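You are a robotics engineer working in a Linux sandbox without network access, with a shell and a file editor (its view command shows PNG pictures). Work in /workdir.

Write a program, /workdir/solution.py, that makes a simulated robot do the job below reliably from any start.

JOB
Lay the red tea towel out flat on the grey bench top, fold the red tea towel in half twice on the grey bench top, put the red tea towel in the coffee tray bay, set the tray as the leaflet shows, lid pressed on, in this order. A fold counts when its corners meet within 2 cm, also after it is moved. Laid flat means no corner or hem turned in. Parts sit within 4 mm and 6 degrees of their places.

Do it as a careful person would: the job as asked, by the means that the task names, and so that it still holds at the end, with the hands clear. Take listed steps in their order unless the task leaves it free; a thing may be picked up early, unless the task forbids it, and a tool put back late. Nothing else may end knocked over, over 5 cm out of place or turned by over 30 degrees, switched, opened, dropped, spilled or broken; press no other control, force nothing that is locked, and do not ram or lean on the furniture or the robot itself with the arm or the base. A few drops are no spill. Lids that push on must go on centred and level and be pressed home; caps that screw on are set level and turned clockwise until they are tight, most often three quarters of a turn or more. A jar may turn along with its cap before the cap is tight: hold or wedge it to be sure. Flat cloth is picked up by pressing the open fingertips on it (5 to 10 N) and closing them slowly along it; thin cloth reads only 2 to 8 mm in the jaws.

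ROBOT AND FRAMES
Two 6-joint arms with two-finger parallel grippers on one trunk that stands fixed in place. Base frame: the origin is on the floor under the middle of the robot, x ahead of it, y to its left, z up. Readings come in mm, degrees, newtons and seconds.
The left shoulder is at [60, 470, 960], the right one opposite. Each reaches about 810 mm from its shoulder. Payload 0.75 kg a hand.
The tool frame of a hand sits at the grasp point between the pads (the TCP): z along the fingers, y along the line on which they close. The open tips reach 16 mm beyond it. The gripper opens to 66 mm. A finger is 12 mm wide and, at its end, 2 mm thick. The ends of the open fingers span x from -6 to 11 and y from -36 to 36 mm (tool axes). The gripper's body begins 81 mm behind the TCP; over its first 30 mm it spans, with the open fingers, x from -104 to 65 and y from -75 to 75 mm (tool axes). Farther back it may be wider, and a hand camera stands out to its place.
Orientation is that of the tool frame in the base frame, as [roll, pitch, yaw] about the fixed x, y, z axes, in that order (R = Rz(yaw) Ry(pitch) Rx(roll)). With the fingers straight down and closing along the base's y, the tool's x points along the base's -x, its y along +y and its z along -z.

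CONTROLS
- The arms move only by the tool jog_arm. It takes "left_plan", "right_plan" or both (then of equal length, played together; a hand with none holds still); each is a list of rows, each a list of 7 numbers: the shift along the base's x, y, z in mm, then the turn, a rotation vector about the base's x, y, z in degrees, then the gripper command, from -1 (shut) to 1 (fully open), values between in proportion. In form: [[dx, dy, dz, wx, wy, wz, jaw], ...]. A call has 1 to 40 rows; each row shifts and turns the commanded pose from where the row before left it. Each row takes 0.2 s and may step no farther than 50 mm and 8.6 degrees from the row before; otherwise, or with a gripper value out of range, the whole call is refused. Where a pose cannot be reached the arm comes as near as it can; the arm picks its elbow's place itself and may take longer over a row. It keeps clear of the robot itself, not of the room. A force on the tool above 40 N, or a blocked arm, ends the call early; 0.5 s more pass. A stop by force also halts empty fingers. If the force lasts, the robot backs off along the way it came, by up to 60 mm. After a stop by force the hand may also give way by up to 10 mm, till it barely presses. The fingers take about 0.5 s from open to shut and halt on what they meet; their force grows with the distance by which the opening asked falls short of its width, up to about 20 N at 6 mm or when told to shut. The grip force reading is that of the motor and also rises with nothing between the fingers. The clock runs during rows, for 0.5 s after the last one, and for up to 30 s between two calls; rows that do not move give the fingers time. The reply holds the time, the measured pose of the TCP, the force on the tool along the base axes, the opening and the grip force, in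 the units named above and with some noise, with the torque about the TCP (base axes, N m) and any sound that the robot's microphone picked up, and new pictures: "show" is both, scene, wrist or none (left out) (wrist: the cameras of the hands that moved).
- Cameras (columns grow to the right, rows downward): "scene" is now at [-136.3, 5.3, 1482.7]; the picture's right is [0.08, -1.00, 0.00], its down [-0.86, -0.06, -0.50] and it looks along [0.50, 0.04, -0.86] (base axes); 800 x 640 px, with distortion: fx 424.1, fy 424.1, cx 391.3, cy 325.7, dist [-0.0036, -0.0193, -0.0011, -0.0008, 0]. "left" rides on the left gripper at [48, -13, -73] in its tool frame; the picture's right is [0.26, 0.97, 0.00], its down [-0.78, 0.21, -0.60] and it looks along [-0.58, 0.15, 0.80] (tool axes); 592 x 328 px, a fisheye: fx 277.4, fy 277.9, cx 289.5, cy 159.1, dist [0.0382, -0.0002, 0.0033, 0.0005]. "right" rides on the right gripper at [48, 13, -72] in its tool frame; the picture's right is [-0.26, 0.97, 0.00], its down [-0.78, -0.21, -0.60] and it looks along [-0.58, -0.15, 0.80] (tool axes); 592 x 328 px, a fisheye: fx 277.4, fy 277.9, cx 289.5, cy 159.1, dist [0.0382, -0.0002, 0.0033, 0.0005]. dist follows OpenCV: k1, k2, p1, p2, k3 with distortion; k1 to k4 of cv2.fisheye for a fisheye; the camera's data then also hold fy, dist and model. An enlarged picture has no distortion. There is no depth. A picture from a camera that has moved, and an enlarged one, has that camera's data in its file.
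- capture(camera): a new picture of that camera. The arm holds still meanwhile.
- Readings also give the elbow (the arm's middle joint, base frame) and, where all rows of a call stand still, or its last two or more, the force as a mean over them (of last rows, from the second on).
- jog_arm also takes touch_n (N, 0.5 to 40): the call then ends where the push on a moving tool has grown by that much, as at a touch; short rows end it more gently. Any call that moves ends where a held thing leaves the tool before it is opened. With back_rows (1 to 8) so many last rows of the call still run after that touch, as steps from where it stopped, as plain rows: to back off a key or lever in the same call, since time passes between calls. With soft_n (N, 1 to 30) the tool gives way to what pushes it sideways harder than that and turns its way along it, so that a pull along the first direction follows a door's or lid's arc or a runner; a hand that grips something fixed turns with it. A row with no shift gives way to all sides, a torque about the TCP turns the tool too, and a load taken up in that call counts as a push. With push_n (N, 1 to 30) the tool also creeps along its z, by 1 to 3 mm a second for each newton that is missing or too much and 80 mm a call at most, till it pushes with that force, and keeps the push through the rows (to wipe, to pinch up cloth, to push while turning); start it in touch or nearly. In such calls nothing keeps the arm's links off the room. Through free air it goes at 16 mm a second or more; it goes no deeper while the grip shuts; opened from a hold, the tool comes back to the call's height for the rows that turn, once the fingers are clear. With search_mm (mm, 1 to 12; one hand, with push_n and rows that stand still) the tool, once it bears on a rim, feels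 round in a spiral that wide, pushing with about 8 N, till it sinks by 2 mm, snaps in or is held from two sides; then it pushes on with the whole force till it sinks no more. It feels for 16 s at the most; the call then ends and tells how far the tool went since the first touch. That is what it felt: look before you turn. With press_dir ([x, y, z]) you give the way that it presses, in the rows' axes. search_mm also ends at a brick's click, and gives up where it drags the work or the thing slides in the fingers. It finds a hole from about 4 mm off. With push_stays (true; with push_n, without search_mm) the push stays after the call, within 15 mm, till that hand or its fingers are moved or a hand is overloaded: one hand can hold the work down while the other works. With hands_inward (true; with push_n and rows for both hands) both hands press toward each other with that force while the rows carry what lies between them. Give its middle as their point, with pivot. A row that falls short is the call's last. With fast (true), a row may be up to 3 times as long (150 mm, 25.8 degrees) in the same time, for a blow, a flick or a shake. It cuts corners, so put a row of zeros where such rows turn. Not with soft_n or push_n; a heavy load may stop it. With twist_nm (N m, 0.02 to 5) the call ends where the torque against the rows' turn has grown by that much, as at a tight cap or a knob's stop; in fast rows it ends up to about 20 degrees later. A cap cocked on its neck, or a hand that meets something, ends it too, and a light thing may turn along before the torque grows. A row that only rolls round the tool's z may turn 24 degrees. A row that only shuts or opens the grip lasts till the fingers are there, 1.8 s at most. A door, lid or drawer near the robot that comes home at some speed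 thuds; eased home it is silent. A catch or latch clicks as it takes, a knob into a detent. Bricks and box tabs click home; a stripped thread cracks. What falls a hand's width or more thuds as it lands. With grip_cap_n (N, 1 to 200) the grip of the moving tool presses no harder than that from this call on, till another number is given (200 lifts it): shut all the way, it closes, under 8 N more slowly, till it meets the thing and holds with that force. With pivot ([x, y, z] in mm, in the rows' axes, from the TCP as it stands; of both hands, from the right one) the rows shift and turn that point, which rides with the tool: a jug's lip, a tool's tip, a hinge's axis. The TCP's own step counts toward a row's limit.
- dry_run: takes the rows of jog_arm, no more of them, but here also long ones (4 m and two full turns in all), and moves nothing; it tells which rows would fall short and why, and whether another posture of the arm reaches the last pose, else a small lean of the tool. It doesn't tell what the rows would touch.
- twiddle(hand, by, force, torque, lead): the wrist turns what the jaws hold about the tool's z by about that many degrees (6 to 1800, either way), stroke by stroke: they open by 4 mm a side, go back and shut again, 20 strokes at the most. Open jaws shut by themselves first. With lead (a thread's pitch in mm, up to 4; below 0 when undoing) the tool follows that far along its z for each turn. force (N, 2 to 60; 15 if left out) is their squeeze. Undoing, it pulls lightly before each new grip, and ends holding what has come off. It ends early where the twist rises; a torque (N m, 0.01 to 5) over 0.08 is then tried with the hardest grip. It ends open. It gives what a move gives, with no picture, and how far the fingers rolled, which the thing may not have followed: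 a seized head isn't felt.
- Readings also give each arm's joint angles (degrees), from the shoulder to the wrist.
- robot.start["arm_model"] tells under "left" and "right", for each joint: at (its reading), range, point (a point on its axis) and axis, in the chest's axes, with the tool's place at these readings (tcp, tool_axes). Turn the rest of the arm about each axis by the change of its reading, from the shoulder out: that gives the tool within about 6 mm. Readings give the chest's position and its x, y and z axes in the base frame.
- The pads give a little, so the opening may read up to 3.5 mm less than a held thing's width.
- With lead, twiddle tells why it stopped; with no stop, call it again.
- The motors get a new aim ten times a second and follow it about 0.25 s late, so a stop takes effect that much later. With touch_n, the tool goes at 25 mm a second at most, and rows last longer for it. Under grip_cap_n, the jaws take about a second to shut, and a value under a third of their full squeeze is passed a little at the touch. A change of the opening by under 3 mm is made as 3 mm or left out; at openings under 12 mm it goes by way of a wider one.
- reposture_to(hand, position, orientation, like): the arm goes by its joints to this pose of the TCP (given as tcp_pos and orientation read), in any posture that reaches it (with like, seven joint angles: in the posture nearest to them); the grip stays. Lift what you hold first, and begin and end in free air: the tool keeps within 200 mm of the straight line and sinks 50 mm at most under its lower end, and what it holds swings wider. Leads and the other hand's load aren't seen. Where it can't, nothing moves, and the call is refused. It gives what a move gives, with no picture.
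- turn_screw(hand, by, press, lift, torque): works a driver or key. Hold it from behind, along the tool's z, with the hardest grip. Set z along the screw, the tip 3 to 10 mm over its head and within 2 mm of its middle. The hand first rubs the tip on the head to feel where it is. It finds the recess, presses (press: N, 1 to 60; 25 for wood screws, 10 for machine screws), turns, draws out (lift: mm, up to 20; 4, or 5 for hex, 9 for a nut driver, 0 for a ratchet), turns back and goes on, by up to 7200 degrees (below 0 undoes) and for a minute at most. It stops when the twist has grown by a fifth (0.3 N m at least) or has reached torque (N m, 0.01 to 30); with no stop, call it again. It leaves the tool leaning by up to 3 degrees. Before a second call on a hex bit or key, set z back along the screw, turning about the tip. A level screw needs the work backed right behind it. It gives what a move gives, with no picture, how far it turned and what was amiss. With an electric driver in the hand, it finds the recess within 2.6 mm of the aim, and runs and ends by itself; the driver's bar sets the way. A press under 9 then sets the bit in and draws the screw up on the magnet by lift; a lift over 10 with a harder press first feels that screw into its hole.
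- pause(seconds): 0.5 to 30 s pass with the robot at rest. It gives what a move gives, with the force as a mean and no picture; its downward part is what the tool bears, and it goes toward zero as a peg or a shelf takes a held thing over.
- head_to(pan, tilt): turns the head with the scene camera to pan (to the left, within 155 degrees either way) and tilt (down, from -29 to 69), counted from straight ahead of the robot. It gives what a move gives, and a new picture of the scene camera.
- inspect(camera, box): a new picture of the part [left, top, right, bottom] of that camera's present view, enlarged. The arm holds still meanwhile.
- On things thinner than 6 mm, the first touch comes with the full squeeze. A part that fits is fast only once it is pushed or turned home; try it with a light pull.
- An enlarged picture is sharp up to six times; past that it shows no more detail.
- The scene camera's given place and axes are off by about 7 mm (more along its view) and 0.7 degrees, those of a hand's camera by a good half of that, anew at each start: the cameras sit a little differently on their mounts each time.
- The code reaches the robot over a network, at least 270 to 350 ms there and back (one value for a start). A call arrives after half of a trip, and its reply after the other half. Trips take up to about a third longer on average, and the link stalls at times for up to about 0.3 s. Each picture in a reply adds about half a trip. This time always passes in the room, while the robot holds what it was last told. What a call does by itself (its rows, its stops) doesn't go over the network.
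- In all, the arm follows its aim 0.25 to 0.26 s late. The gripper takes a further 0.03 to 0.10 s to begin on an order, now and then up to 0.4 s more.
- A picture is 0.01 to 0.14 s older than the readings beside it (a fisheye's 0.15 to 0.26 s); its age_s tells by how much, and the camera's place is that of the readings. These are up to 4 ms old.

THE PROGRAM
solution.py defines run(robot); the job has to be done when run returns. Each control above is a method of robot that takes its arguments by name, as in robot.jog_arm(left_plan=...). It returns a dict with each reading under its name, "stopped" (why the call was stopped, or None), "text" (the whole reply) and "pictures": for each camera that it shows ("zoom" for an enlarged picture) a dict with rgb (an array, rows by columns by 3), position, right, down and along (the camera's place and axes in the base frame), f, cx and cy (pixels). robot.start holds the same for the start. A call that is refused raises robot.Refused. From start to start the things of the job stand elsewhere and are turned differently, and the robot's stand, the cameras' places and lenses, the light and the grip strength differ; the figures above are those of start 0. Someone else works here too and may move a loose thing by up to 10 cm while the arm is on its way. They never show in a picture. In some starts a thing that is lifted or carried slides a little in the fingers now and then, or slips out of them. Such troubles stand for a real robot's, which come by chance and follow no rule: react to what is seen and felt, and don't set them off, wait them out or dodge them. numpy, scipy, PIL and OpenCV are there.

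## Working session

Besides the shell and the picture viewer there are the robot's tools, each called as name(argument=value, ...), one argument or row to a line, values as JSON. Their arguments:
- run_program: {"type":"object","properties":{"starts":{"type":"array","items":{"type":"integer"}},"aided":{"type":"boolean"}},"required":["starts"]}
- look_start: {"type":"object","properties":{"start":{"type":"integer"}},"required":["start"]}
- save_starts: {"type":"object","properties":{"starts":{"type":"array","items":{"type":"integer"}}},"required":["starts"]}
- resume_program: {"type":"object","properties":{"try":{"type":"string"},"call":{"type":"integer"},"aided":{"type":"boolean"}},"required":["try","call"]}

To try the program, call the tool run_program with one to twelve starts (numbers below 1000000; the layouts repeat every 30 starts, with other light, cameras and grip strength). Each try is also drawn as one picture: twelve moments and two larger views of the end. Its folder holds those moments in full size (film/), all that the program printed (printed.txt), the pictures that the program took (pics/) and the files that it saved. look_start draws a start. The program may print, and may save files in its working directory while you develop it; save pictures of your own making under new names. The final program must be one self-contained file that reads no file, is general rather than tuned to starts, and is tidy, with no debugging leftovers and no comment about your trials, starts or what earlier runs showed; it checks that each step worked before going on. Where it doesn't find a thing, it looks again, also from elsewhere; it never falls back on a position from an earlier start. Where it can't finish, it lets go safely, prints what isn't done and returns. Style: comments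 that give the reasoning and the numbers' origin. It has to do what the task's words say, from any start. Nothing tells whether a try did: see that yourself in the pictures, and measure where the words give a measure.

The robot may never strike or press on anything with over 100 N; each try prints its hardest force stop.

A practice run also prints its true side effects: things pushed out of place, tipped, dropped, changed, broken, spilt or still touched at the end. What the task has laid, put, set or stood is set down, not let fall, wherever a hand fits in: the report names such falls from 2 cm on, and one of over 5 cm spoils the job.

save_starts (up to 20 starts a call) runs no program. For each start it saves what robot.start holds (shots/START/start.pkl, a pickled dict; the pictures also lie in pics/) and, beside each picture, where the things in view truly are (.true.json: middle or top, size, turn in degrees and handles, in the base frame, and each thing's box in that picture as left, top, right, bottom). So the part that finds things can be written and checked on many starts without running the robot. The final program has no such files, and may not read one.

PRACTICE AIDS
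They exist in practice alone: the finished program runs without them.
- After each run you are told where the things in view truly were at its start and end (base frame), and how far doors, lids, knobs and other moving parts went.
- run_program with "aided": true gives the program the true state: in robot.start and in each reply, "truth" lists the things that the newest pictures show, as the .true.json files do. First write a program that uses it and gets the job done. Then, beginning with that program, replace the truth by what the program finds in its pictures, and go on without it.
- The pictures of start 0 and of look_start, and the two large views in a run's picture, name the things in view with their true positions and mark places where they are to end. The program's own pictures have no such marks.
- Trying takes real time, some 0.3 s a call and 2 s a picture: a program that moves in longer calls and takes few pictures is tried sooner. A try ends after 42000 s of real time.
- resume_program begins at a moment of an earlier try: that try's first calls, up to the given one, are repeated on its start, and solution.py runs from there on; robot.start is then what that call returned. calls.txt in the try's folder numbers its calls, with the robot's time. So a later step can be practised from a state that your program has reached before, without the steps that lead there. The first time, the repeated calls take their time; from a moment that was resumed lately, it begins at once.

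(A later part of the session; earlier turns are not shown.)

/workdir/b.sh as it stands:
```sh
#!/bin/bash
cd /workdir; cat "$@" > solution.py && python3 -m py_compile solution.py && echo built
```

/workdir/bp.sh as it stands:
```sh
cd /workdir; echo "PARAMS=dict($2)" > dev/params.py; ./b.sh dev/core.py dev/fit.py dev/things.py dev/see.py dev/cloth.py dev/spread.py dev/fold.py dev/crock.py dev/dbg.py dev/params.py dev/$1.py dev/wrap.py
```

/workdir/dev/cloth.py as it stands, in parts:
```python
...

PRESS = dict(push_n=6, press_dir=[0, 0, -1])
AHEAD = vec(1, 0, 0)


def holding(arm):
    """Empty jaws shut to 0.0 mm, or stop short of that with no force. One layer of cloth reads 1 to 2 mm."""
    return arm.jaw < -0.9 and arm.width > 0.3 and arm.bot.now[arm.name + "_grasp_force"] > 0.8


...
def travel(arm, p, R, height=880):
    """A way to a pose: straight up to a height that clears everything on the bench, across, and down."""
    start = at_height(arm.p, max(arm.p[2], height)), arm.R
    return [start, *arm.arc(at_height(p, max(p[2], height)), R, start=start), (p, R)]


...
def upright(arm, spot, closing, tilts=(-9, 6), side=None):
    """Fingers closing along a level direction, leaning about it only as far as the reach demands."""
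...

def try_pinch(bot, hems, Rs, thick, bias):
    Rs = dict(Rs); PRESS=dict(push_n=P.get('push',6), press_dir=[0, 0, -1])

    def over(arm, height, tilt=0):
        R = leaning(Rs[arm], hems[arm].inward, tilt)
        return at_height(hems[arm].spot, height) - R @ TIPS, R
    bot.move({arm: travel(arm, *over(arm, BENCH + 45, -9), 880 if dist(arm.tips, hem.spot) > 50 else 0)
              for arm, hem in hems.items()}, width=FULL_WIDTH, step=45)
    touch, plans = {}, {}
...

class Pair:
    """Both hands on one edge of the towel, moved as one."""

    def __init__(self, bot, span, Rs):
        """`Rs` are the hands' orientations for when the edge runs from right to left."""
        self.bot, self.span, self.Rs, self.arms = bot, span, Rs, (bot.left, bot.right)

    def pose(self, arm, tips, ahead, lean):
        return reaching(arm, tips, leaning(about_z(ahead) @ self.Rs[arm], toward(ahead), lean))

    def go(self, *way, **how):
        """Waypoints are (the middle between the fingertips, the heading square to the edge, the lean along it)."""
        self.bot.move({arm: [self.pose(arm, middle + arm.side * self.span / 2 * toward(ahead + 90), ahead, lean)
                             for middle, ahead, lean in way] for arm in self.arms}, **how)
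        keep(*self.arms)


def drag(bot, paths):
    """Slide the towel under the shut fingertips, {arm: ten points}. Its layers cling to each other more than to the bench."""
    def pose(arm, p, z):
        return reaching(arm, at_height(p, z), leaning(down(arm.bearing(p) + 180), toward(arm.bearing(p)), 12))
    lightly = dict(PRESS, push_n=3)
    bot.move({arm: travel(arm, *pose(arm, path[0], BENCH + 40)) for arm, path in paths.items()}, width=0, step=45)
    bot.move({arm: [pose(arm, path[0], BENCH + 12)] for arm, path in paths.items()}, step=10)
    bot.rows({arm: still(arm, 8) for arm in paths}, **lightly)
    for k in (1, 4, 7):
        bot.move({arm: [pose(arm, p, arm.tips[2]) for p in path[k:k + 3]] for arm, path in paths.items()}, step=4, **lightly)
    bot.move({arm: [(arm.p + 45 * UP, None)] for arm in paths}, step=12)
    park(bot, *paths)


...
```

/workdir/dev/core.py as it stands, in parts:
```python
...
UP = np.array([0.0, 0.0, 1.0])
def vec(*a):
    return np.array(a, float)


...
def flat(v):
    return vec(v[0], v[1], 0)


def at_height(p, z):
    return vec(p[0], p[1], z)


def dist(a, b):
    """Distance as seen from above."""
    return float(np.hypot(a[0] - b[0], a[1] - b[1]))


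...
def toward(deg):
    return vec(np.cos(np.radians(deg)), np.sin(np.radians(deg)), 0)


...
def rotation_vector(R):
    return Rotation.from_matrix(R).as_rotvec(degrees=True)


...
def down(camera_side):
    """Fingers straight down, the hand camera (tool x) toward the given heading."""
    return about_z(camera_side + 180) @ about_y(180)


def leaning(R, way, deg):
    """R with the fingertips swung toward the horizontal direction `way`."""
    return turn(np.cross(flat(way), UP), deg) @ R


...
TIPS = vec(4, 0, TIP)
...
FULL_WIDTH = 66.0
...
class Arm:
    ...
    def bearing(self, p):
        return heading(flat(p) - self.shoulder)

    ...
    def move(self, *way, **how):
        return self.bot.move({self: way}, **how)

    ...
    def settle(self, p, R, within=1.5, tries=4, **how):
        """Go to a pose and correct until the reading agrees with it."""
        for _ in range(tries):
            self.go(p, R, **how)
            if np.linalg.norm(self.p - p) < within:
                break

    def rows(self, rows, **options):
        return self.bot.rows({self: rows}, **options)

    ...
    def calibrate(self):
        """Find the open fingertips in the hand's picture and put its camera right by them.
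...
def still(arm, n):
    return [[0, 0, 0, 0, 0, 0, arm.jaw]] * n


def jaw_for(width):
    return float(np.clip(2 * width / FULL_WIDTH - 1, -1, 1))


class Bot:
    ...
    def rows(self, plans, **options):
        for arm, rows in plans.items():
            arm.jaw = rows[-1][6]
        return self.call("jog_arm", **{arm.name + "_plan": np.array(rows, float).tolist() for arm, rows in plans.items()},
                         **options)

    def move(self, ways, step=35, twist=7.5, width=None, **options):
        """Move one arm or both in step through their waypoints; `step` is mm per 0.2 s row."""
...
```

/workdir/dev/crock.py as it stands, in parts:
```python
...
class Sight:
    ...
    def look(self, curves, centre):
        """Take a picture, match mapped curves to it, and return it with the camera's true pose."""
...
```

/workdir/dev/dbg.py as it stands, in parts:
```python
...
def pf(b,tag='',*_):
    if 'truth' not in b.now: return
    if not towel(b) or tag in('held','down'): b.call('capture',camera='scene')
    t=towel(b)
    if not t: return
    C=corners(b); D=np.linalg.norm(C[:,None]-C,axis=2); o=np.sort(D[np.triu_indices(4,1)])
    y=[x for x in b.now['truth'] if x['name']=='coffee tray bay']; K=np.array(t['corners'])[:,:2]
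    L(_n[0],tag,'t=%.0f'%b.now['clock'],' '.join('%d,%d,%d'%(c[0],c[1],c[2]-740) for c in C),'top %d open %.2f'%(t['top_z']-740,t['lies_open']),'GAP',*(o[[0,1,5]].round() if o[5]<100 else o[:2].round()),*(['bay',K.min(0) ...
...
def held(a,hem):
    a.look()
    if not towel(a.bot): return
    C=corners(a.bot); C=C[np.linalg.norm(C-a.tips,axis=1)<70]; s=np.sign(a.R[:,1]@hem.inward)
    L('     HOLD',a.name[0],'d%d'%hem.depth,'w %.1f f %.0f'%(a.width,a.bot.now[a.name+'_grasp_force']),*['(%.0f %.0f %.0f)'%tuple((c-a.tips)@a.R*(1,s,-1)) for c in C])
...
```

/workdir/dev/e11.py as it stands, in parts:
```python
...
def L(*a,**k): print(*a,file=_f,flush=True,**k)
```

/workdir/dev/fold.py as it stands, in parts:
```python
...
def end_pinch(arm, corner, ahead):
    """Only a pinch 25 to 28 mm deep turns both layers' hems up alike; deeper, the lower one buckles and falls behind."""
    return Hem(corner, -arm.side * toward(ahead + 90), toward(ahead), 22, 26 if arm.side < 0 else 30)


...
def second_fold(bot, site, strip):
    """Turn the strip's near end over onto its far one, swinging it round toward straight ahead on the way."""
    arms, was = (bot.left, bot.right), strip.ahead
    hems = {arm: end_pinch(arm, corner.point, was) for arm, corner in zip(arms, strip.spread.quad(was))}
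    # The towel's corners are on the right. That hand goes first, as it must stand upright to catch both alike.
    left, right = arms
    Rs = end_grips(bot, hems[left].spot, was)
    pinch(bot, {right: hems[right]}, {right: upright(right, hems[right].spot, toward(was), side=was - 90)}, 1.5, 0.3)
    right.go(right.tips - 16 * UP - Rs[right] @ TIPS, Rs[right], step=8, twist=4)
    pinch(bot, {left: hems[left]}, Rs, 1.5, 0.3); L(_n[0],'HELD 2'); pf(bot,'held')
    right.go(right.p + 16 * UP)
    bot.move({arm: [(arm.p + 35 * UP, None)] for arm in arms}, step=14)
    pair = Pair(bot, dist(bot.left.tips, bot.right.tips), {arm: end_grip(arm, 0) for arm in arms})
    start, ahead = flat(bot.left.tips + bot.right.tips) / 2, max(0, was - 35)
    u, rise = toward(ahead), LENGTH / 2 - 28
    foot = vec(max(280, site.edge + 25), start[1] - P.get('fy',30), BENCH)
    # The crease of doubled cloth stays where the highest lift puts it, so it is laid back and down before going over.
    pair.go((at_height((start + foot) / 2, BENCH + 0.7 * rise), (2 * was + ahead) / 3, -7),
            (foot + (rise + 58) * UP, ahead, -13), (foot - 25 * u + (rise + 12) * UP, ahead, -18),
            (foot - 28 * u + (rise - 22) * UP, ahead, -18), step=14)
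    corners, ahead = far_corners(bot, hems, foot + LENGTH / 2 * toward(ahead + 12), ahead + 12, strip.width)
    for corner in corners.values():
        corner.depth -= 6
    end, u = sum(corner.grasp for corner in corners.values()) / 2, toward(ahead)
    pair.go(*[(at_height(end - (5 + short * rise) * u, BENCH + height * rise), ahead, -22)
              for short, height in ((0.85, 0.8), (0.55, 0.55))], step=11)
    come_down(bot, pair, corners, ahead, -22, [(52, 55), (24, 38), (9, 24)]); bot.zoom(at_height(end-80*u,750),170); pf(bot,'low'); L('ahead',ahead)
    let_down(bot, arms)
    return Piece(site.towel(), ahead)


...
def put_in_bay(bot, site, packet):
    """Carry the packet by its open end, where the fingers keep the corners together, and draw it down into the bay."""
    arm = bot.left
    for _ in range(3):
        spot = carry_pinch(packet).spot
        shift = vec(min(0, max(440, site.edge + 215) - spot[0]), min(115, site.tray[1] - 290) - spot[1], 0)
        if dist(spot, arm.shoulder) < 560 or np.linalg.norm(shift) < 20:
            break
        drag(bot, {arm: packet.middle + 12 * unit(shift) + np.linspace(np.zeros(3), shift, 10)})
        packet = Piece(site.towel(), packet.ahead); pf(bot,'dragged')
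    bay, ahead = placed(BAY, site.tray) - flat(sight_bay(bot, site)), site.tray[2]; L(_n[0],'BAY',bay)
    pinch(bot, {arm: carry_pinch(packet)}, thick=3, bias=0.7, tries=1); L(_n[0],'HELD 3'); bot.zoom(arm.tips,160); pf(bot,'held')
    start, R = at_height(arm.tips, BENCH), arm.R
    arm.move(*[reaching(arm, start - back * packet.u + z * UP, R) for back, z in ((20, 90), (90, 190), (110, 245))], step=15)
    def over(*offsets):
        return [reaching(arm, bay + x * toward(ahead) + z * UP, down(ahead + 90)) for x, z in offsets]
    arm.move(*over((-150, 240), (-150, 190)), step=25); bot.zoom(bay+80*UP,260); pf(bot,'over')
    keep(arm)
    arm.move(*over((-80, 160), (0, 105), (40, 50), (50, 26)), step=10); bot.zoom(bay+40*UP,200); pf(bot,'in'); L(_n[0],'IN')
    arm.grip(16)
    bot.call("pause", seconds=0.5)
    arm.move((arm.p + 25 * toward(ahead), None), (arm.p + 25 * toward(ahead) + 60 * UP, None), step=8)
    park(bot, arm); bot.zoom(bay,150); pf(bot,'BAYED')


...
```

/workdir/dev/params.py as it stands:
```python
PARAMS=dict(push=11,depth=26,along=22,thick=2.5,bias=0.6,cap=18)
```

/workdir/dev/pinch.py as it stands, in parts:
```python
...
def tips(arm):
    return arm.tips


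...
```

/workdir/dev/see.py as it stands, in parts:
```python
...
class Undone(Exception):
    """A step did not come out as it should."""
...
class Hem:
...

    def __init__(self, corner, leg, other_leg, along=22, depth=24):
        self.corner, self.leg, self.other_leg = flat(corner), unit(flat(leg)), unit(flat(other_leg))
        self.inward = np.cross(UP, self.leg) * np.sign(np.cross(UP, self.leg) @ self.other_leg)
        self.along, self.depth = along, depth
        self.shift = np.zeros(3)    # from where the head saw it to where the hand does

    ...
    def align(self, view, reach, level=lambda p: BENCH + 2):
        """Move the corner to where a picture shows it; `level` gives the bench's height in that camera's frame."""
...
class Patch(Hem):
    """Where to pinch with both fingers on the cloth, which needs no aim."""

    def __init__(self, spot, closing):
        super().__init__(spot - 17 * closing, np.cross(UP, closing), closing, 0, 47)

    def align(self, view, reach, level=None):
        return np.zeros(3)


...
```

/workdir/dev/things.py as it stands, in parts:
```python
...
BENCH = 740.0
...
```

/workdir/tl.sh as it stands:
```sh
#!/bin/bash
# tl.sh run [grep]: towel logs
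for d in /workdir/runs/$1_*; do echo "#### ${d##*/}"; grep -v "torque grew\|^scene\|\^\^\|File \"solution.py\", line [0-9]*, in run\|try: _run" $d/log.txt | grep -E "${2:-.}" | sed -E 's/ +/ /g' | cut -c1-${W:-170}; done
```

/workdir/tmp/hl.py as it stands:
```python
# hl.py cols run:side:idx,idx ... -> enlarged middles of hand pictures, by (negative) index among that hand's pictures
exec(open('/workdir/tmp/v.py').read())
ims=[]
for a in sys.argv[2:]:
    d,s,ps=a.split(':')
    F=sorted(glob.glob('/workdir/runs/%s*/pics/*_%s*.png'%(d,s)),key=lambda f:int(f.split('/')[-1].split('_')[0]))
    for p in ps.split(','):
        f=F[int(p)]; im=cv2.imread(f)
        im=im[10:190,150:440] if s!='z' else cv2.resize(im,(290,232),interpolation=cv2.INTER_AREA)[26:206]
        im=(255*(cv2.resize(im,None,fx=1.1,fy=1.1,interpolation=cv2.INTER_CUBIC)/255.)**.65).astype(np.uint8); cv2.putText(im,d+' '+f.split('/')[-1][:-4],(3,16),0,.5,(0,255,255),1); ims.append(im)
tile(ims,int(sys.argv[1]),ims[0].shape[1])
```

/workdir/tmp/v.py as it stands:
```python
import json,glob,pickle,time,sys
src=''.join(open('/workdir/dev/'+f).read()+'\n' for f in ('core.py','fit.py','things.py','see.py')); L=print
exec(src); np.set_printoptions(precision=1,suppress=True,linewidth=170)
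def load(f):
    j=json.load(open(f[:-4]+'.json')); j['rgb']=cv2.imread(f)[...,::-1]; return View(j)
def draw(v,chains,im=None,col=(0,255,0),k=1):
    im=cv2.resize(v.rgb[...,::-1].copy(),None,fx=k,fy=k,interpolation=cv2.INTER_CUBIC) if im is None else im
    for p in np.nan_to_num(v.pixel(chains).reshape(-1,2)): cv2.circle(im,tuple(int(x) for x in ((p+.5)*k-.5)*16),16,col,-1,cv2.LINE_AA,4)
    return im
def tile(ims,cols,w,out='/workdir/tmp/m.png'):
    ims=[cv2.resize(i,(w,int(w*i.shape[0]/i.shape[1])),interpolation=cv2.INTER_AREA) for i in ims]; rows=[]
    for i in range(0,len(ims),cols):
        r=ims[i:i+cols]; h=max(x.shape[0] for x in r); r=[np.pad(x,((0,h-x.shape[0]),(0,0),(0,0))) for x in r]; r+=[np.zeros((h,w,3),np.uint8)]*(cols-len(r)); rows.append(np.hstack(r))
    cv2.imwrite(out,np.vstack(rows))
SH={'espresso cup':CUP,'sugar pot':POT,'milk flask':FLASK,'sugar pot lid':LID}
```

resume_program(
  try="runs/112_start9",
  call=224,
  aided=true,
)

```text
start 9: the program ran to its end; ended at 425 s after 11 calls; force stops 0; side effects: ct towel is still touched; picture: runs/126_start9/film.png
truly, at the start (base frame, mm): red tea towel middle [477.0, 296.0, 763.0], its own corners [[499.0, 344.0, 741.0], [571.0, 237.0, 761.0], [451.0, 289.0, 802.0], [436.0, 391.0, 741.0]], 27% lying open; grey bench top top [625.0, 10.0, 740.0], turned -90.0 degrees; coffee tray bay top [445.0, -17.0, 745.0], turned -90.0 degrees; espresso cup middle [315.0, -348.0, 777.0], turned -90.0 degrees; espresso cup middle [399.0, -348.0, 777.0], turned -90.0 degrees; espresso cup middle [323.0, -441.0, 777.0], turned -73.0 degrees; espresso cup middle [447.0, -428.0, 777.0], turned 95.0 degrees; sugar pot middle [483.0, -348.0, 779.0], turned -90.0 degrees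; milk flask middle [546.0, -363.0, 786.0], turned 88.0 degrees; sugar pot lid middle [545.0, -440.0, 762.0], turned -10.0 degrees; coffee tray middle [445.0, -100.0, 755.0], turned -90.0 degrees; crockery board middle [435.0, -390.0, 744.0], turned -90.0 degrees
truly, at the end (base frame, mm): red tea towel middle [507.0, 93.0, 742.0], its own corners [[708.0, 132.0, 741.0], [380.0, -65.0, 741.0], [387.0, -53.0, 761.0], [709.0, 131.0, 743.0]], 51% lying open; grey bench top top [625.0, 10.0, 740.0], turned -90.0 degrees; coffee tray bay top [449.0, 530.0, 745.0], turned -91.0 degrees; espresso cup middle [315.0, -348.0, 777.0], turned -90.0 degrees; espresso cup middle [399.0, -348.0, 777.0], turned -90.0 degrees; espresso cup middle [323.0, -441.0, 777.0], turned -73.0 degrees; espresso cup middle [447.0, -428.0, 777.0], turned 95.0 degrees; sugar pot middle [483.0, -348.0, 779.0], turned -90.0 degrees; milk flask middle [546.0, -363.0, 786.0], turned 88.0 degrees; crockery board middle [435.0, -390.0, 744.0], turned -90.0 degrees; leaflet middle [763.0, -198.0, 873.0], turned -91.0 degrees; coffee tray middle [447.0, 446.0, 755.0], turned -91.0 degrees
```

```bash
cd /workdir; ./bp.sh e11 "push=11,depth=29,along=27,thick=2.5,bias=0.6,cap=18"
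```

```text
built
```

resume_program(
  try="runs/112_start9",
  call=224,
  aided=true,
)

```text
start 9: the program ran to its end; ended at 425 s after 11 calls; force stops 0; side effects: ct towel is still touched; picture: runs/127_start9/film.png
truly, at the start (base frame, mm): red tea towel middle [477.0, 296.0, 763.0], its own corners [[499.0, 344.0, 741.0], [571.0, 237.0, 761.0], [451.0, 289.0, 802.0], [436.0, 391.0, 741.0]], 27% lying open; grey bench top top [625.0, 10.0, 740.0], turned -90.0 degrees; coffee tray bay top [445.0, -17.0, 745.0], turned -90.0 degrees; espresso cup middle [315.0, -348.0, 777.0], turned -90.0 degrees; espresso cup middle [399.0, -348.0, 777.0], turned -90.0 degrees; espresso cup middle [323.0, -441.0, 777.0], turned -73.0 degrees; espresso cup middle [447.0, -428.0, 777.0], turned 95.0 degrees; sugar pot middle [483.0, -348.0, 779.0], turned -90.0 degrees; milk flask middle [546.0, -363.0, 786.0], turned 88.0 degrees; sugar pot lid middle [545.0, -440.0, 762.0], turned -10.0 degrees; coffee tray middle [445.0, -100.0, 755.0], turned -90.0 degrees; crockery board middle [435.0, -390.0, 744.0], turned -90.0 degrees
truly, at the end (base frame, mm): red tea towel middle [507.0, 93.0, 743.0], its own corners [[708.0, 132.0, 741.0], [378.0, -56.0, 759.0], [382.0, -45.0, 767.0], [709.0, 131.0, 743.0]], 50% lying open; grey bench top top [625.0, 10.0, 740.0], turned -90.0 degrees; coffee tray bay top [449.0, 530.0, 745.0], turned -91.0 degrees; espresso cup middle [315.0, -348.0, 777.0], turned -90.0 degrees; espresso cup middle [399.0, -348.0, 777.0], turned -90.0 degrees; espresso cup middle [323.0, -441.0, 777.0], turned -73.0 degrees; espresso cup middle [447.0, -428.0, 777.0], turned 95.0 degrees; sugar pot middle [483.0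, -348.0, 779.0], turned -90.0 degrees; milk flask middle [546.0, -363.0, 786.0], turned 88.0 degrees; crockery board middle [435.0, -390.0, 744.0], turned -90.0 degrees; coffee tray middle [447.0, 446.0, 755.0], turned -91.0 degrees; leaflet middle [763.0, -198.0, 873.0], turned -91.0 degrees
```

```bash
cd /workdir; ./bp.sh e11 "push=11,depth=23,along=25,thick=2.5,bias=0.6,cap=18"
```

```text
built
```

resume_program(
  try="runs/112_start9",
  call=224,
  aided=true,
)

```text
start 9: the program ran to its end; ended at 425 s after 11 calls; force stops 0; side effects: ct towel is still touched; picture: runs/128_start9/film.png
truly, at the start (base frame, mm): red tea towel middle [477.0, 296.0, 763.0], its own corners [[499.0, 344.0, 741.0], [571.0, 237.0, 761.0], [451.0, 289.0, 802.0], [436.0, 391.0, 741.0]], 27% lying open; grey bench top top [625.0, 10.0, 740.0], turned -90.0 degrees; coffee tray bay top [445.0, -17.0, 745.0], turned -90.0 degrees; espresso cup middle [315.0, -348.0, 777.0], turned -90.0 degrees; espresso cup middle [399.0, -348.0, 777.0], turned -90.0 degrees; espresso cup middle [323.0, -441.0, 777.0], turned -73.0 degrees; espresso cup middle [447.0, -428.0, 777.0], turned 95.0 degrees; sugar pot middle [483.0, -348.0, 779.0], turned -90.0 degrees; milk flask middle [546.0, -363.0, 786.0], turned 88.0 degrees; sugar pot lid middle [545.0, -440.0, 762.0], turned -10.0 degrees; coffee tray middle [445.0, -100.0, 755.0], turned -90.0 degrees; crockery board middle [435.0, -390.0, 744.0], turned -90.0 degrees
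truly, at the end (base frame, mm): red tea towel middle [506.0, 92.0, 743.0], its own corners [[708.0, 132.0, 741.0], [384.0, -54.0, 768.0], [381.0, -49.0, 771.0], [709.0, 131.0, 743.0]], 51% lying open; grey bench top top [625.0, 10.0, 740.0], turned -90.0 degrees; coffee tray bay top [449.0, 530.0, 745.0], turned -91.0 degrees; espresso cup middle [315.0, -348.0, 777.0], turned -90.0 degrees; espresso cup middle [399.0, -348.0, 777.0], turned -90.0 degrees; espresso cup middle [323.0, -441.0, 777.0], turned -73.0 degrees; espresso cup middle [447.0, -428.0, 777.0], turned 95.0 degrees; sugar pot middle [483.0, -348.0, 779.0], turned -90.0 degrees; milk flask middle [546.0, -363.0, 786.0], turned 88.0 degrees; crockery board middle [435.0, -390.0, 744.0], turned -90.0 degrees; coffee tray middle [447.0, 446.0, 755.0], turned -91.0 degrees; leaflet middle [763.0, -198.0, 873.0], turned -91.0 degrees
```

```bash
cd /workdir; ./bp.sh e11 "push=11,depth=26,along=22,thick=2.5,bias=0.6,cap=18"
```

```text
built
```

resume_program(
  try="runs/116_start0",
  call=226,
  aided=true,
)

```text
start 0: the program ran to its end; ended at 443 s after 10 calls; force stops 0; side effects: ct towel is still touched; picture: runs/129_start0/film.png
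truly, at the start (base frame, mm): red tea towel middle [454.0, 464.0, 760.0], its own corners [[468.0, 531.0, 741.0], [540.0, 422.0, 748.0], [477.0, 410.0, 784.0], [369.0, 550.0, 741.0]], 27% lying open; grey bench top top [625.0, 160.0, 740.0], turned -90.0 degrees; coffee tray bay top [445.0, 133.0, 745.0], turned -90.0 degrees; espresso cup middle [314.0, -205.0, 777.0], turned -88.0 degrees; espresso cup middle [398.0, -202.0, 777.0], turned -88.0 degrees; espresso cup middle [584.0, -310.0, 777.0], turned 0.0 degrees; espresso cup middle [396.0, -332.0, 775.0], turned -52.0 degrees; sugar pot middle [482.0, -199.0, 779.0], turned -88.0 degrees; milk flask middle [617.0, -209.0, 782.0], turned -23.0 degrees; sugar pot lid middle [485.0, -283.0, 762.0], turned -88.0 degrees; coffee tray middle [445.0, 50.0, 755.0], turned -90.0 degrees
truly, at the end (base frame, mm): red tea towel middle [501.0, 160.0, 743.0], its own corners [[690.0, 243.0, 741.0], [425.0, -12.0, 762.0], [419.0, -4.0, 762.0], [681.0, 246.0, 743.0]], 51% lying open; grey bench top top [625.0, 160.0, 740.0], turned -90.0 degrees; coffee tray bay top [439.0, 674.0, 745.0], turned -97.0 degrees; espresso cup middle [314.0, -205.0, 777.0], turned -88.0 degrees; espresso cup middle [398.0, -202.0, 777.0], turned -88.0 degrees; espresso cup middle [584.0, -310.0, 777.0], turned 0.0 degrees; espresso cup middle [396.0, -332.0, 775.0], turned -52.0 degrees; sugar pot middle [482.0, -199.0, 779.0], turned -88.0 degrees; milk flask middle [617.0, -209.0, 782.0], turned -23.0 degrees; sugar pot lid middle [485.0, -283.0, 762.0], turned -88.0 degrees; crockery board middle [436.0, -243.0, 744.0], turned -88.0 degrees; coffee tray middle [429.0, 591.0, 755.0], turned -97.0 degrees; leaflet middle [755.0, -30.0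, 873.0], turned -90.0 degrees
```

```bash
cd /workdir; for r in 126 127 128 129; do ./tl.sh $r; done;  python3 tmp/hl.py 4 126:r:-2,-1 127:r:-2,-1 128:r:-2,-1 129:r:-2,-1
```

```text
#### 126_start9
skid 6.7 1.8 11 26 22 2.5 0.6 18 seen depth 28.6 along 20.8 HOLD r d26 w 1.8 f 17 (14 -15 -1) (7 1 16)
#### 127_start9
skid 6.4 3.3 11 29 27 2.5 0.6 18 seen depth 32.0 along 26.6 HOLD r d29 w 2.5 f 16 (13 -9 15) (7 1 21)
#### 128_start9
skid 2.1 0.0 11 23 25 2.5 0.6 18 seen depth 21.5 along 21.6 HOLD r d23 w 2.3 f 15 (10 1 15) (4 1 18)
#### 129_start0
skid 6.4 0.5 11 26 22 2.5 0.6 18 seen depth 26.9 along 26.7 HOLD r d26 w 2.6 f 20 (20 1 10) (11 2 10)
```

View /workdir/tmp/m.png

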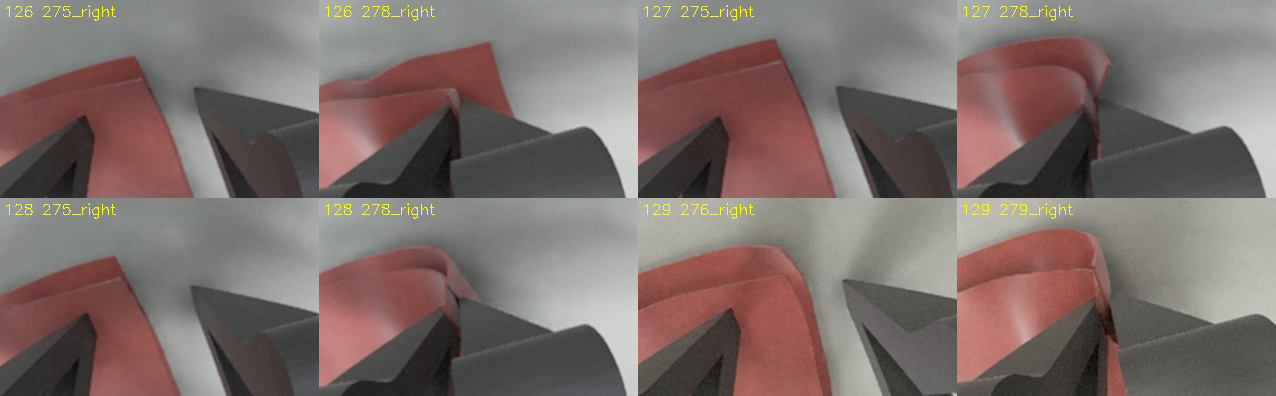

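```bash
cd /workdir; ./bp.sh e11 "push=12,depth=21,along=22,thick=2,bias=0.3,cap=18"
```

```text
built
```

resume_program(
  try="runs/112_start9",
  call=224,
  aided=true,
)

```text
start 9: the program ran to its end; ended at 423 s after 10 calls; force stops 0; side effects: ct towel is still touched; picture: runs/130_start9/film.png
truly, at the start (base frame, mm): red tea towel middle [477.0, 296.0, 763.0], its own corners [[499.0, 344.0, 741.0], [571.0, 237.0, 761.0], [451.0, 289.0, 802.0], [436.0, 391.0, 741.0]], 27% lying open; grey bench top top [625.0, 10.0, 740.0], turned -90.0 degrees; coffee tray bay top [445.0, -17.0, 745.0], turned -90.0 degrees; espresso cup middle [315.0, -348.0, 777.0], turned -90.0 degrees; espresso cup middle [399.0, -348.0, 777.0], turned -90.0 degrees; espresso cup middle [323.0, -441.0, 777.0], turned -73.0 degrees; espresso cup middle [447.0, -428.0, 777.0], turned 95.0 degrees; sugar pot middle [483.0, -348.0, 779.0], turned -90.0 degrees; milk flask middle [546.0, -363.0, 786.0], turned 88.0 degrees; sugar pot lid middle [545.0, -440.0, 762.0], turned -10.0 degrees; coffee tray middle [445.0, -100.0, 755.0], turned -90.0 degrees; crockery board middle [435.0, -390.0, 744.0], turned -90.0 degrees
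truly, at the end (base frame, mm): red tea towel middle [503.0, 88.0, 743.0], its own corners [[706.0, 131.0, 741.0], [380.0, -56.0, 761.0], [379.0, -52.0, 763.0], [707.0, 129.0, 742.0]], 51% lying open; grey bench top top [625.0, 10.0, 740.0], turned -90.0 degrees; coffee tray bay top [449.0, 530.0, 745.0], turned -91.0 degrees; espresso cup middle [315.0, -348.0, 777.0], turned -90.0 degrees; espresso cup middle [399.0, -348.0, 777.0], turned -90.0 degrees; espresso cup middle [323.0, -441.0, 777.0], turned -73.0 degrees; espresso cup middle [447.0, -428.0, 777.0], turned 95.0 degrees; sugar pot middle [483.0, -348.0, 779.0], turned -90.0 degrees; milk flask middle [546.0, -363.0, 786.0], turned 88.0 degrees; crockery board middle [435.0, -390.0, 744.0], turned -90.0 degrees; coffee tray middle [447.0, 446.0, 755.0], turned -91.0 degrees; leaflet middle [763.0, -198.0, 873.0], turned -91.0 degrees
```

```bash
cd /workdir; ./bp.sh e11 "push=12,depth=23.5,along=29,thick=2,bias=0.3,cap=18"
```

```text
built
```

resume_program(
  try="runs/112_start9",
  call=224,
  aided=true,
)

```text
start 9: the program ran to its end; ended at 424 s after 10 calls; force stops 0; side effects: ct towel is still touched; picture: runs/131_start9/film.png
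truly, at the start (base frame, mm): red tea towel middle [477.0, 296.0, 763.0], its own corners [[499.0, 344.0, 741.0], [571.0, 237.0, 761.0], [451.0, 289.0, 802.0], [436.0, 391.0, 741.0]], 27% lying open; grey bench top top [625.0, 10.0, 740.0], turned -90.0 degrees; coffee tray bay top [445.0, -17.0, 745.0], turned -90.0 degrees; espresso cup middle [315.0, -348.0, 777.0], turned -90.0 degrees; espresso cup middle [399.0, -348.0, 777.0], turned -90.0 degrees; espresso cup middle [323.0, -441.0, 777.0], turned -73.0 degrees; espresso cup middle [447.0, -428.0, 777.0], turned 95.0 degrees; sugar pot middle [483.0, -348.0, 779.0], turned -90.0 degrees; milk flask middle [546.0, -363.0, 786.0], turned 88.0 degrees; sugar pot lid middle [545.0, -440.0, 762.0], turned -10.0 degrees; coffee tray middle [445.0, -100.0, 755.0], turned -90.0 degrees; crockery board middle [435.0, -390.0, 744.0], turned -90.0 degrees
truly, at the end (base frame, mm): red tea towel middle [505.0, 90.0, 743.0], its own corners [[707.0, 131.0, 741.0], [380.0, -61.0, 761.0], [379.0, -54.0, 765.0], [708.0, 129.0, 742.0]], 51% lying open; grey bench top top [625.0, 10.0, 740.0], turned -90.0 degrees; coffee tray bay top [449.0, 530.0, 745.0], turned -91.0 degrees; espresso cup middle [315.0, -348.0, 777.0], turned -90.0 degrees; espresso cup middle [399.0, -348.0, 777.0], turned -90.0 degrees; espresso cup middle [323.0, -441.0, 777.0], turned -73.0 degrees; espresso cup middle [447.0, -428.0, 777.0], turned 95.0 degrees; sugar pot middle [483.0, -348.0, 779.0], turned -90.0 degrees; milk flask middle [546.0, -363.0, 786.0], turned 88.0 degrees; crockery board middle [435.0, -390.0, 744.0], turned -90.0 degrees; coffee tray middle [447.0, 446.0, 755.0], turned -91.0 degrees; leaflet middle [763.0,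 -198.0, 873.0], turned -91.0 degrees
```

```bash
cd /workdir; ./bp.sh e11 "push=12,depth=18,along=24,thick=2,bias=0.3,cap=18"
```

```text
built
```

resume_program(
  try="runs/112_start9",
  call=224,
  aided=true,
)

```text
start 9: the program ran to its end; ended at 426 s after 11 calls; force stops 0; side effects: ct towel is still touched; picture: runs/132_start9/film.png
truly, at the start (base frame, mm): red tea towel middle [477.0, 296.0, 763.0], its own corners [[499.0, 344.0, 741.0], [571.0, 237.0, 761.0], [451.0, 289.0, 802.0], [436.0, 391.0, 741.0]], 27% lying open; grey bench top top [625.0, 10.0, 740.0], turned -90.0 degrees; coffee tray bay top [445.0, -17.0, 745.0], turned -90.0 degrees; espresso cup middle [315.0, -348.0, 777.0], turned -90.0 degrees; espresso cup middle [399.0, -348.0, 777.0], turned -90.0 degrees; espresso cup middle [323.0, -441.0, 777.0], turned -73.0 degrees; espresso cup middle [447.0, -428.0, 777.0], turned 95.0 degrees; sugar pot middle [483.0, -348.0, 779.0], turned -90.0 degrees; milk flask middle [546.0, -363.0, 786.0], turned 88.0 degrees; sugar pot lid middle [545.0, -440.0, 762.0], turned -10.0 degrees; coffee tray middle [445.0, -100.0, 755.0], turned -90.0 degrees; crockery board middle [435.0, -390.0, 744.0], turned -90.0 degrees
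truly, at the end (base frame, mm): red tea towel middle [505.0, 93.0, 742.0], its own corners [[708.0, 132.0, 741.0], [371.0, -65.0, 741.0], [383.0, -55.0, 759.0], [709.0, 131.0, 743.0]], 51% lying open; grey bench top top [625.0, 10.0, 740.0], turned -90.0 degrees; coffee tray bay top [449.0, 530.0, 745.0], turned -91.0 degrees; espresso cup middle [315.0, -348.0, 777.0], turned -90.0 degrees; espresso cup middle [399.0, -348.0, 777.0], turned -90.0 degrees; espresso cup middle [323.0, -441.0, 777.0], turned -73.0 degrees; espresso cup middle [447.0, -428.0, 777.0], turned 95.0 degrees; sugar pot middle [483.0, -348.0, 779.0], turned -90.0 degrees; milk flask middle [546.0, -363.0, 786.0], turned 88.0 degrees; crockery board middle [435.0, -390.0, 744.0], turned -90.0 degrees; coffee tray middle [447.0, 446.0, 755.0], turned -91.0 degrees; leaflet middle [763.0, -198.0, 873.0], turned -91.0 degrees
```

```bash
cd /workdir; ./bp.sh e11 "push=12,depth=22,along=24,thick=2,bias=0.3,cap=18"
```

```text
built
```

resume_program(
  try="runs/116_start0",
  call=226,
  aided=true,
)

```text
start 0: the program ran to its end; ended at 443 s after 9 calls; force stops 0; side effects: ct towel is still touched; picture: runs/133_start0/film.png
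truly, at the start (base frame, mm): red tea towel middle [454.0, 464.0, 760.0], its own corners [[468.0, 531.0, 741.0], [540.0, 422.0, 748.0], [477.0, 410.0, 784.0], [369.0, 550.0, 741.0]], 27% lying open; grey bench top top [625.0, 160.0, 740.0], turned -90.0 degrees; coffee tray bay top [445.0, 133.0, 745.0], turned -90.0 degrees; espresso cup middle [314.0, -205.0, 777.0], turned -88.0 degrees; espresso cup middle [398.0, -202.0, 777.0], turned -88.0 degrees; espresso cup middle [584.0, -310.0, 777.0], turned 0.0 degrees; espresso cup middle [396.0, -332.0, 775.0], turned -52.0 degrees; sugar pot middle [482.0, -199.0, 779.0], turned -88.0 degrees; milk flask middle [617.0, -209.0, 782.0], turned -23.0 degrees; sugar pot lid middle [485.0, -283.0, 762.0], turned -88.0 degrees; coffee tray middle [445.0, 50.0, 755.0], turned -90.0 degrees
truly, at the end (base frame, mm): red tea towel middle [493.0, 150.0, 744.0], its own corners [[683.0, 234.0, 741.0], [424.0, -16.0, 763.0], [418.0, -6.0, 761.0], [671.0, 227.0, 744.0]], 49% lying open; grey bench top top [625.0, 160.0, 740.0], turned -90.0 degrees; coffee tray bay top [439.0, 674.0, 745.0], turned -97.0 degrees; espresso cup middle [314.0, -205.0, 777.0], turned -88.0 degrees; espresso cup middle [398.0, -202.0, 777.0], turned -88.0 degrees; espresso cup middle [584.0, -310.0, 777.0], turned 0.0 degrees; espresso cup middle [396.0, -332.0, 775.0], turned -52.0 degrees; sugar pot middle [482.0, -199.0, 779.0], turned -88.0 degrees; milk flask middle [617.0, -209.0, 782.0], turned -23.0 degrees; sugar pot lid middle [485.0, -283.0, 762.0], turned -88.0 degrees; crockery board middle [436.0, -243.0, 744.0], turned -88.0 degrees; coffee tray middle [429.0, 591.0, 755.0], turned -97.0 degrees; leaflet middle [755.0, -30.0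, 873.0], turned -90.0 degrees
```

```bash
cd /workdir; for r in 130 131 132 133; do ./tl.sh $r; done
```

```text
#### 130_start9
skid 5.4 1.4 12 21 22 2 0.3 18 seen depth 21.6 along 19.6 HOLD r d21 w 1.8 f 28 (7 1 14) (3 2 16)
#### 131_start9
skid 4.6 1.1 12 23.5 29 2 0.3 18 seen depth 22.1 along 26.5 HOLD r d23 w 2.3 f 17 (16 -2 16) (10 1 20)
#### 132_start9
skid 2.3 0.6 12 18 24 2 0.3 18 seen depth 17.0 along 21.8 HOLD r d18 w 1.8 f 16 (11 -17 -10) (8 1 5)
#### 133_start0
skid 6.4 0.6 12 22 24 2 0.3 18 seen depth 24.2 along 27.8 HOLD r d22 w 2.6 f 20 (24 1 15) (12 3 13)
```

```bash
cd /workdir; python3 - <<'E'
s=open('dev/cloth.py').read()
a=s.index('def try_pinch'); b=s.index('class Pair')
s=s[:a]+'''def try_pinch(bot, hems, Rs, thick):
    Rs, skid, touch, plans = dict(Rs), {}, {}, {}

    def over(arm, height, tilt=0):
        R = leaning(Rs[arm], hems[arm].inward, tilt)
        return at_height(hems[arm].spot - skid.get(arm, 0), height) - R @ TIPS, R

    def aim(arm, reach):
        slope = Rs[arm][2, 1] * flat(Rs[arm][:, 1])
        return hems[arm].align(arm.look(), reach, lambda p: touch[arm] + (p - arm.tips) @ slope)
    bot.move({arm: travel(arm, *over(arm, BENCH + 45, -9), 880 if dist(arm.tips, hem.spot) > 50 else 0)
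              for arm, hem in hems.items()}, width=FULL_WIDTH, step=45)
    for arm, hem in hems.items():
        arm.calibrate()
        hem.f=hem.align(arm.look(), 32)
    for arm, hem in hems.items():
        # The hand's true lean is off by some degrees, and a finger that hovers catches nothing. So it lands
        # on its inner finger and rolls over until the torque tells that the outer one bears too.
        arm.move(over(arm, BENCH + 25, -9), over(arm, BENCH + 13, -9), step=12, width=hem.width + 6)
        arm.rows(still(arm, 6), **pressing(6))
        arm.rows([[0, 0, 0, *(0.8 * np.cross(hem.inward, UP)), arm.jaw]] * 23, twist_nm=0.15, **pressing(6))
        hem.lv=rotation_vector(arm.R@Rs[arm].T)@np.cross(hem.inward,UP)
        Rs[arm], touch[arm] = arm.R, arm.tips[2]
        skid[arm] = 5 * toward(arm.bearing(arm.tips))   # the soft arm slides outward as it presses
        arm.move((arm.p + 20 * UP, None), over(arm, touch[arm] + 14), step=12, width=hem.width)
    for arm, hem in hems.items():
        f=aim(arm, 25); o=[]
        for last in (False, False, True):
            arm.settle(*over(arm, touch[arm] + 6), within=1, tries=3, step=8)
            arm.rows(still(arm, 8), **pressing(12))
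            aim(arm, 8)
            miss = flat(arm.tips) - hem.spot; o+=['%.1f/%.1f'%(miss@hem.inward,miss@hem.leg)]
            if last or abs(miss @ hem.inward) < hem.leeway and abs(miss @ hem.leg) < 3 * hem.leeway:
                break
            skid[arm] += miss
            arm.go(arm.p + 14 * UP, step=8)
        L('    ',arm.name[0],'shift',hem.f[:2],f[:2],'level %.1f z %.0f miss'%(hem.lv,touch[arm]),*o)
        # Closing, the hand follows so that the inner finger keeps its place, and rolls to keep the outer one down.
        widths = np.append(np.linspace(arm.width, 12, 7), [0, 0, 0])
        rolls = np.diff(np.degrees(thick / np.maximum(widths, 14))) + 0.3 * (np.arange(9) == 0)
        plans[arm] = still(arm, 4) + [[*(less / 2 * hem.inward), *(roll * np.cross(hem.inward, UP)), jaw_for(width)]
                                      for less, roll, width in zip(-np.diff(widths), rolls, widths[1:])]
    bot.rows(plans, grip_cap_n=18, **pressing(12)); w=[a.width for a in hems]
    bot.move({arm: [(arm.p + 30 * UP, None)] for arm in hems}, step=8); [held(a,hems[a]) for a in hems]


def pinch(bot, hems, Rs=None, thick=1.0, tries=3):
    """Pinch the cloth, {arm: Hem}, and raise it a little. A hand that comes up empty tries again further in."""
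    Rs = Rs or {arm: upright(arm, hem.spot, hem.inward) for arm, hem in hems.items()}
    for _ in range(tries):
        try_pinch(bot, hems, Rs, thick)
        hems = {arm: hem for arm, hem in hems.items() if not holding(arm)}
        if not hems:
            return
        for hem in hems.values():
            hem.depth += 3
    raise Undone("the cloth could not be pinched")


'''+s[b:]
s=s.replace('''PRESS = dict(push_n=6, press_dir=[0, 0, -1])
AHEAD = vec(1, 0, 0)
''','''AHEAD = vec(1, 0, 0)


def pressing(newtons):
    return dict(push_n=newtons, press_dir=[0, 0, -1])
''')
s=s.replace("    lightly = dict(PRESS, push_n=3)\n","").replace("**lightly","**pressing(3)")
open('dev/cloth.py','w').write(s)
s=open('dev/see.py').read()
s=s.replace('''    def __init__(self, corner, leg, other_leg, along=22, depth=24):''','''    leeway = 2.2

    def __init__(self, corner, leg, other_leg, along=22, depth=24):''')
s=s.replace('''which needs no aim."""

''','''which needs no aim."""

    leeway = 15

''')
open('dev/see.py','w').write(s)
s=open('dev/fold.py').read()
s=s.replace("22, 26 if arm.side < 0 else 30)","24 if arm.side < 0 else 28, 24)")
s=s.replace("side=was - 90)}, 1.5, 0.3)","side=was - 90)}, thick=2)").replace("Rs, 1.5, 0.3)","Rs, thick=2)").replace("thick=3, bias=0.7, tries=1","thick=3.5, tries=1")
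s=s.replace("pf(bot,'low'); L('ahead',ahead)","pf(bot,'low'); L('ahead',ahead,bot.left.tips,bot.right.tips)")
open('dev/fold.py','w').write(s)
E
grep -n "PRESS" dev/crock.py dev/spread.py dev/fold.py dev/cloth.py; grep -n "grip_cap" dev/*.py | grep -v "^dev/e"; ./bp.sh e5 ""
```

```text
dev/cloth.py:103:    bot.rows(plans, grip_cap_n=18, **pressing(12)); w=[a.width for a in hems]
built
```

resume_program(
  try="runs/094_start9",
  call=214,
  aided=true,
)

```text
start 9: the program ran to its end; ended at 504 s after 67 calls; force stops 0; side effects: none; picture: runs/134_start9/film.png
truly, at the start (base frame, mm): red tea towel middle [477.0, 296.0, 763.0], its own corners [[499.0, 344.0, 741.0], [571.0, 237.0, 761.0], [451.0, 289.0, 802.0], [436.0, 391.0, 741.0]], 27% lying open; grey bench top top [625.0, 10.0, 740.0], turned -90.0 degrees; coffee tray bay top [445.0, -17.0, 745.0], turned -90.0 degrees; espresso cup middle [315.0, -348.0, 777.0], turned -90.0 degrees; espresso cup middle [399.0, -348.0, 777.0], turned -90.0 degrees; espresso cup middle [323.0, -441.0, 777.0], turned -73.0 degrees; espresso cup middle [447.0, -428.0, 777.0], turned 95.0 degrees; sugar pot middle [483.0, -348.0, 779.0], turned -90.0 degrees; milk flask middle [546.0, -363.0, 786.0], turned 88.0 degrees; sugar pot lid middle [545.0, -440.0, 762.0], turned -10.0 degrees; coffee tray middle [445.0, -100.0, 755.0], turned -90.0 degrees; crockery board middle [435.0, -390.0, 744.0], turned -90.0 degrees
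truly, at the end (base frame, mm): red tea towel middle [398.0, 12.0, 744.0], its own corners [[510.0, -10.0, 741.0], [504.0, -14.0, 751.0], [516.0, -8.0, 743.0], [511.0, -13.0, 743.0]], 27% lying open; grey bench top top [625.0, 10.0, 740.0], turned -90.0 degrees; coffee tray bay top [449.0, 530.0, 745.0], turned -91.0 degrees; espresso cup middle [315.0, -348.0, 777.0], turned -90.0 degrees; espresso cup middle [399.0, -348.0, 777.0], turned -90.0 degrees; espresso cup middle [323.0, -441.0, 777.0], turned -73.0 degrees; espresso cup middle [447.0, -428.0, 777.0], turned 95.0 degrees; sugar pot middle [483.0, -348.0, 779.0], turned -90.0 degrees; milk flask middle [546.0, -363.0, 786.0], turned 88.0 degrees; sugar pot lid middle [545.0, -440.0, 762.0], turned -10.0 degrees; coffee tray middle [447.0, 446.0, 755.0], turned -91.0 degrees; crockery board middle [435.0, -390.0, 744.0], turned -90.0 degrees
```

```bash
cd /workdir; ./tl.sh 134; python3 tmp/hl.py 4 134:r:-3,-2,-1 134:l:-3,-2,-1 134:z:-3,-2,-1
```

```text
#### 134_start9
 piece [505.9 99.4] 30 403 x 149 fill 0.978
 r shift [ 2.4 -16. ] [-0.7 3.1] level 2.5 z 741 miss -5.1/-2.3 4.7/0.4 -0.5/1.4
 HOLD r d24 w 2.5 f 16 (15 -3 9) (2 2 22)
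 l shift [ 4.6 -1.9] [5.2 3. ] level 3.6 z 739 miss 0.6/-1.9
 HOLD l d24 w 2.3 f 17
47 HELD 2
48 held t=470 699,134,1 399,-59,11 400,-55,17 700,132,2 top 30 open 0.48 GAP 2.0 7.0
 end 0.49 [485.8 60.4] 24 guess off [14.1 44.6]
 aim [-4.6 -2. ] [-18.3 -8.1]
 aim [ 1.3 -0.5] [-2.7 -1.2]
 lean [-18.7 -28.7] [10.3 39.8]
61 low t=492 510,-10,1 475,-28,33 475,-26,40 511,-12,2 top 47 open 0.26 GAP 2.0 7.0 55.0
ahead 24 [439.2 88.5 764.1] [460. -6. 764.6]
 piece [402.2 20.5] 24 198 x 153 fill 0.971
67 FOLD2 UV (0 0 1) (-7 -1 11) (6 -1 3) (-0 -3 3) top 25 MAX 16
```

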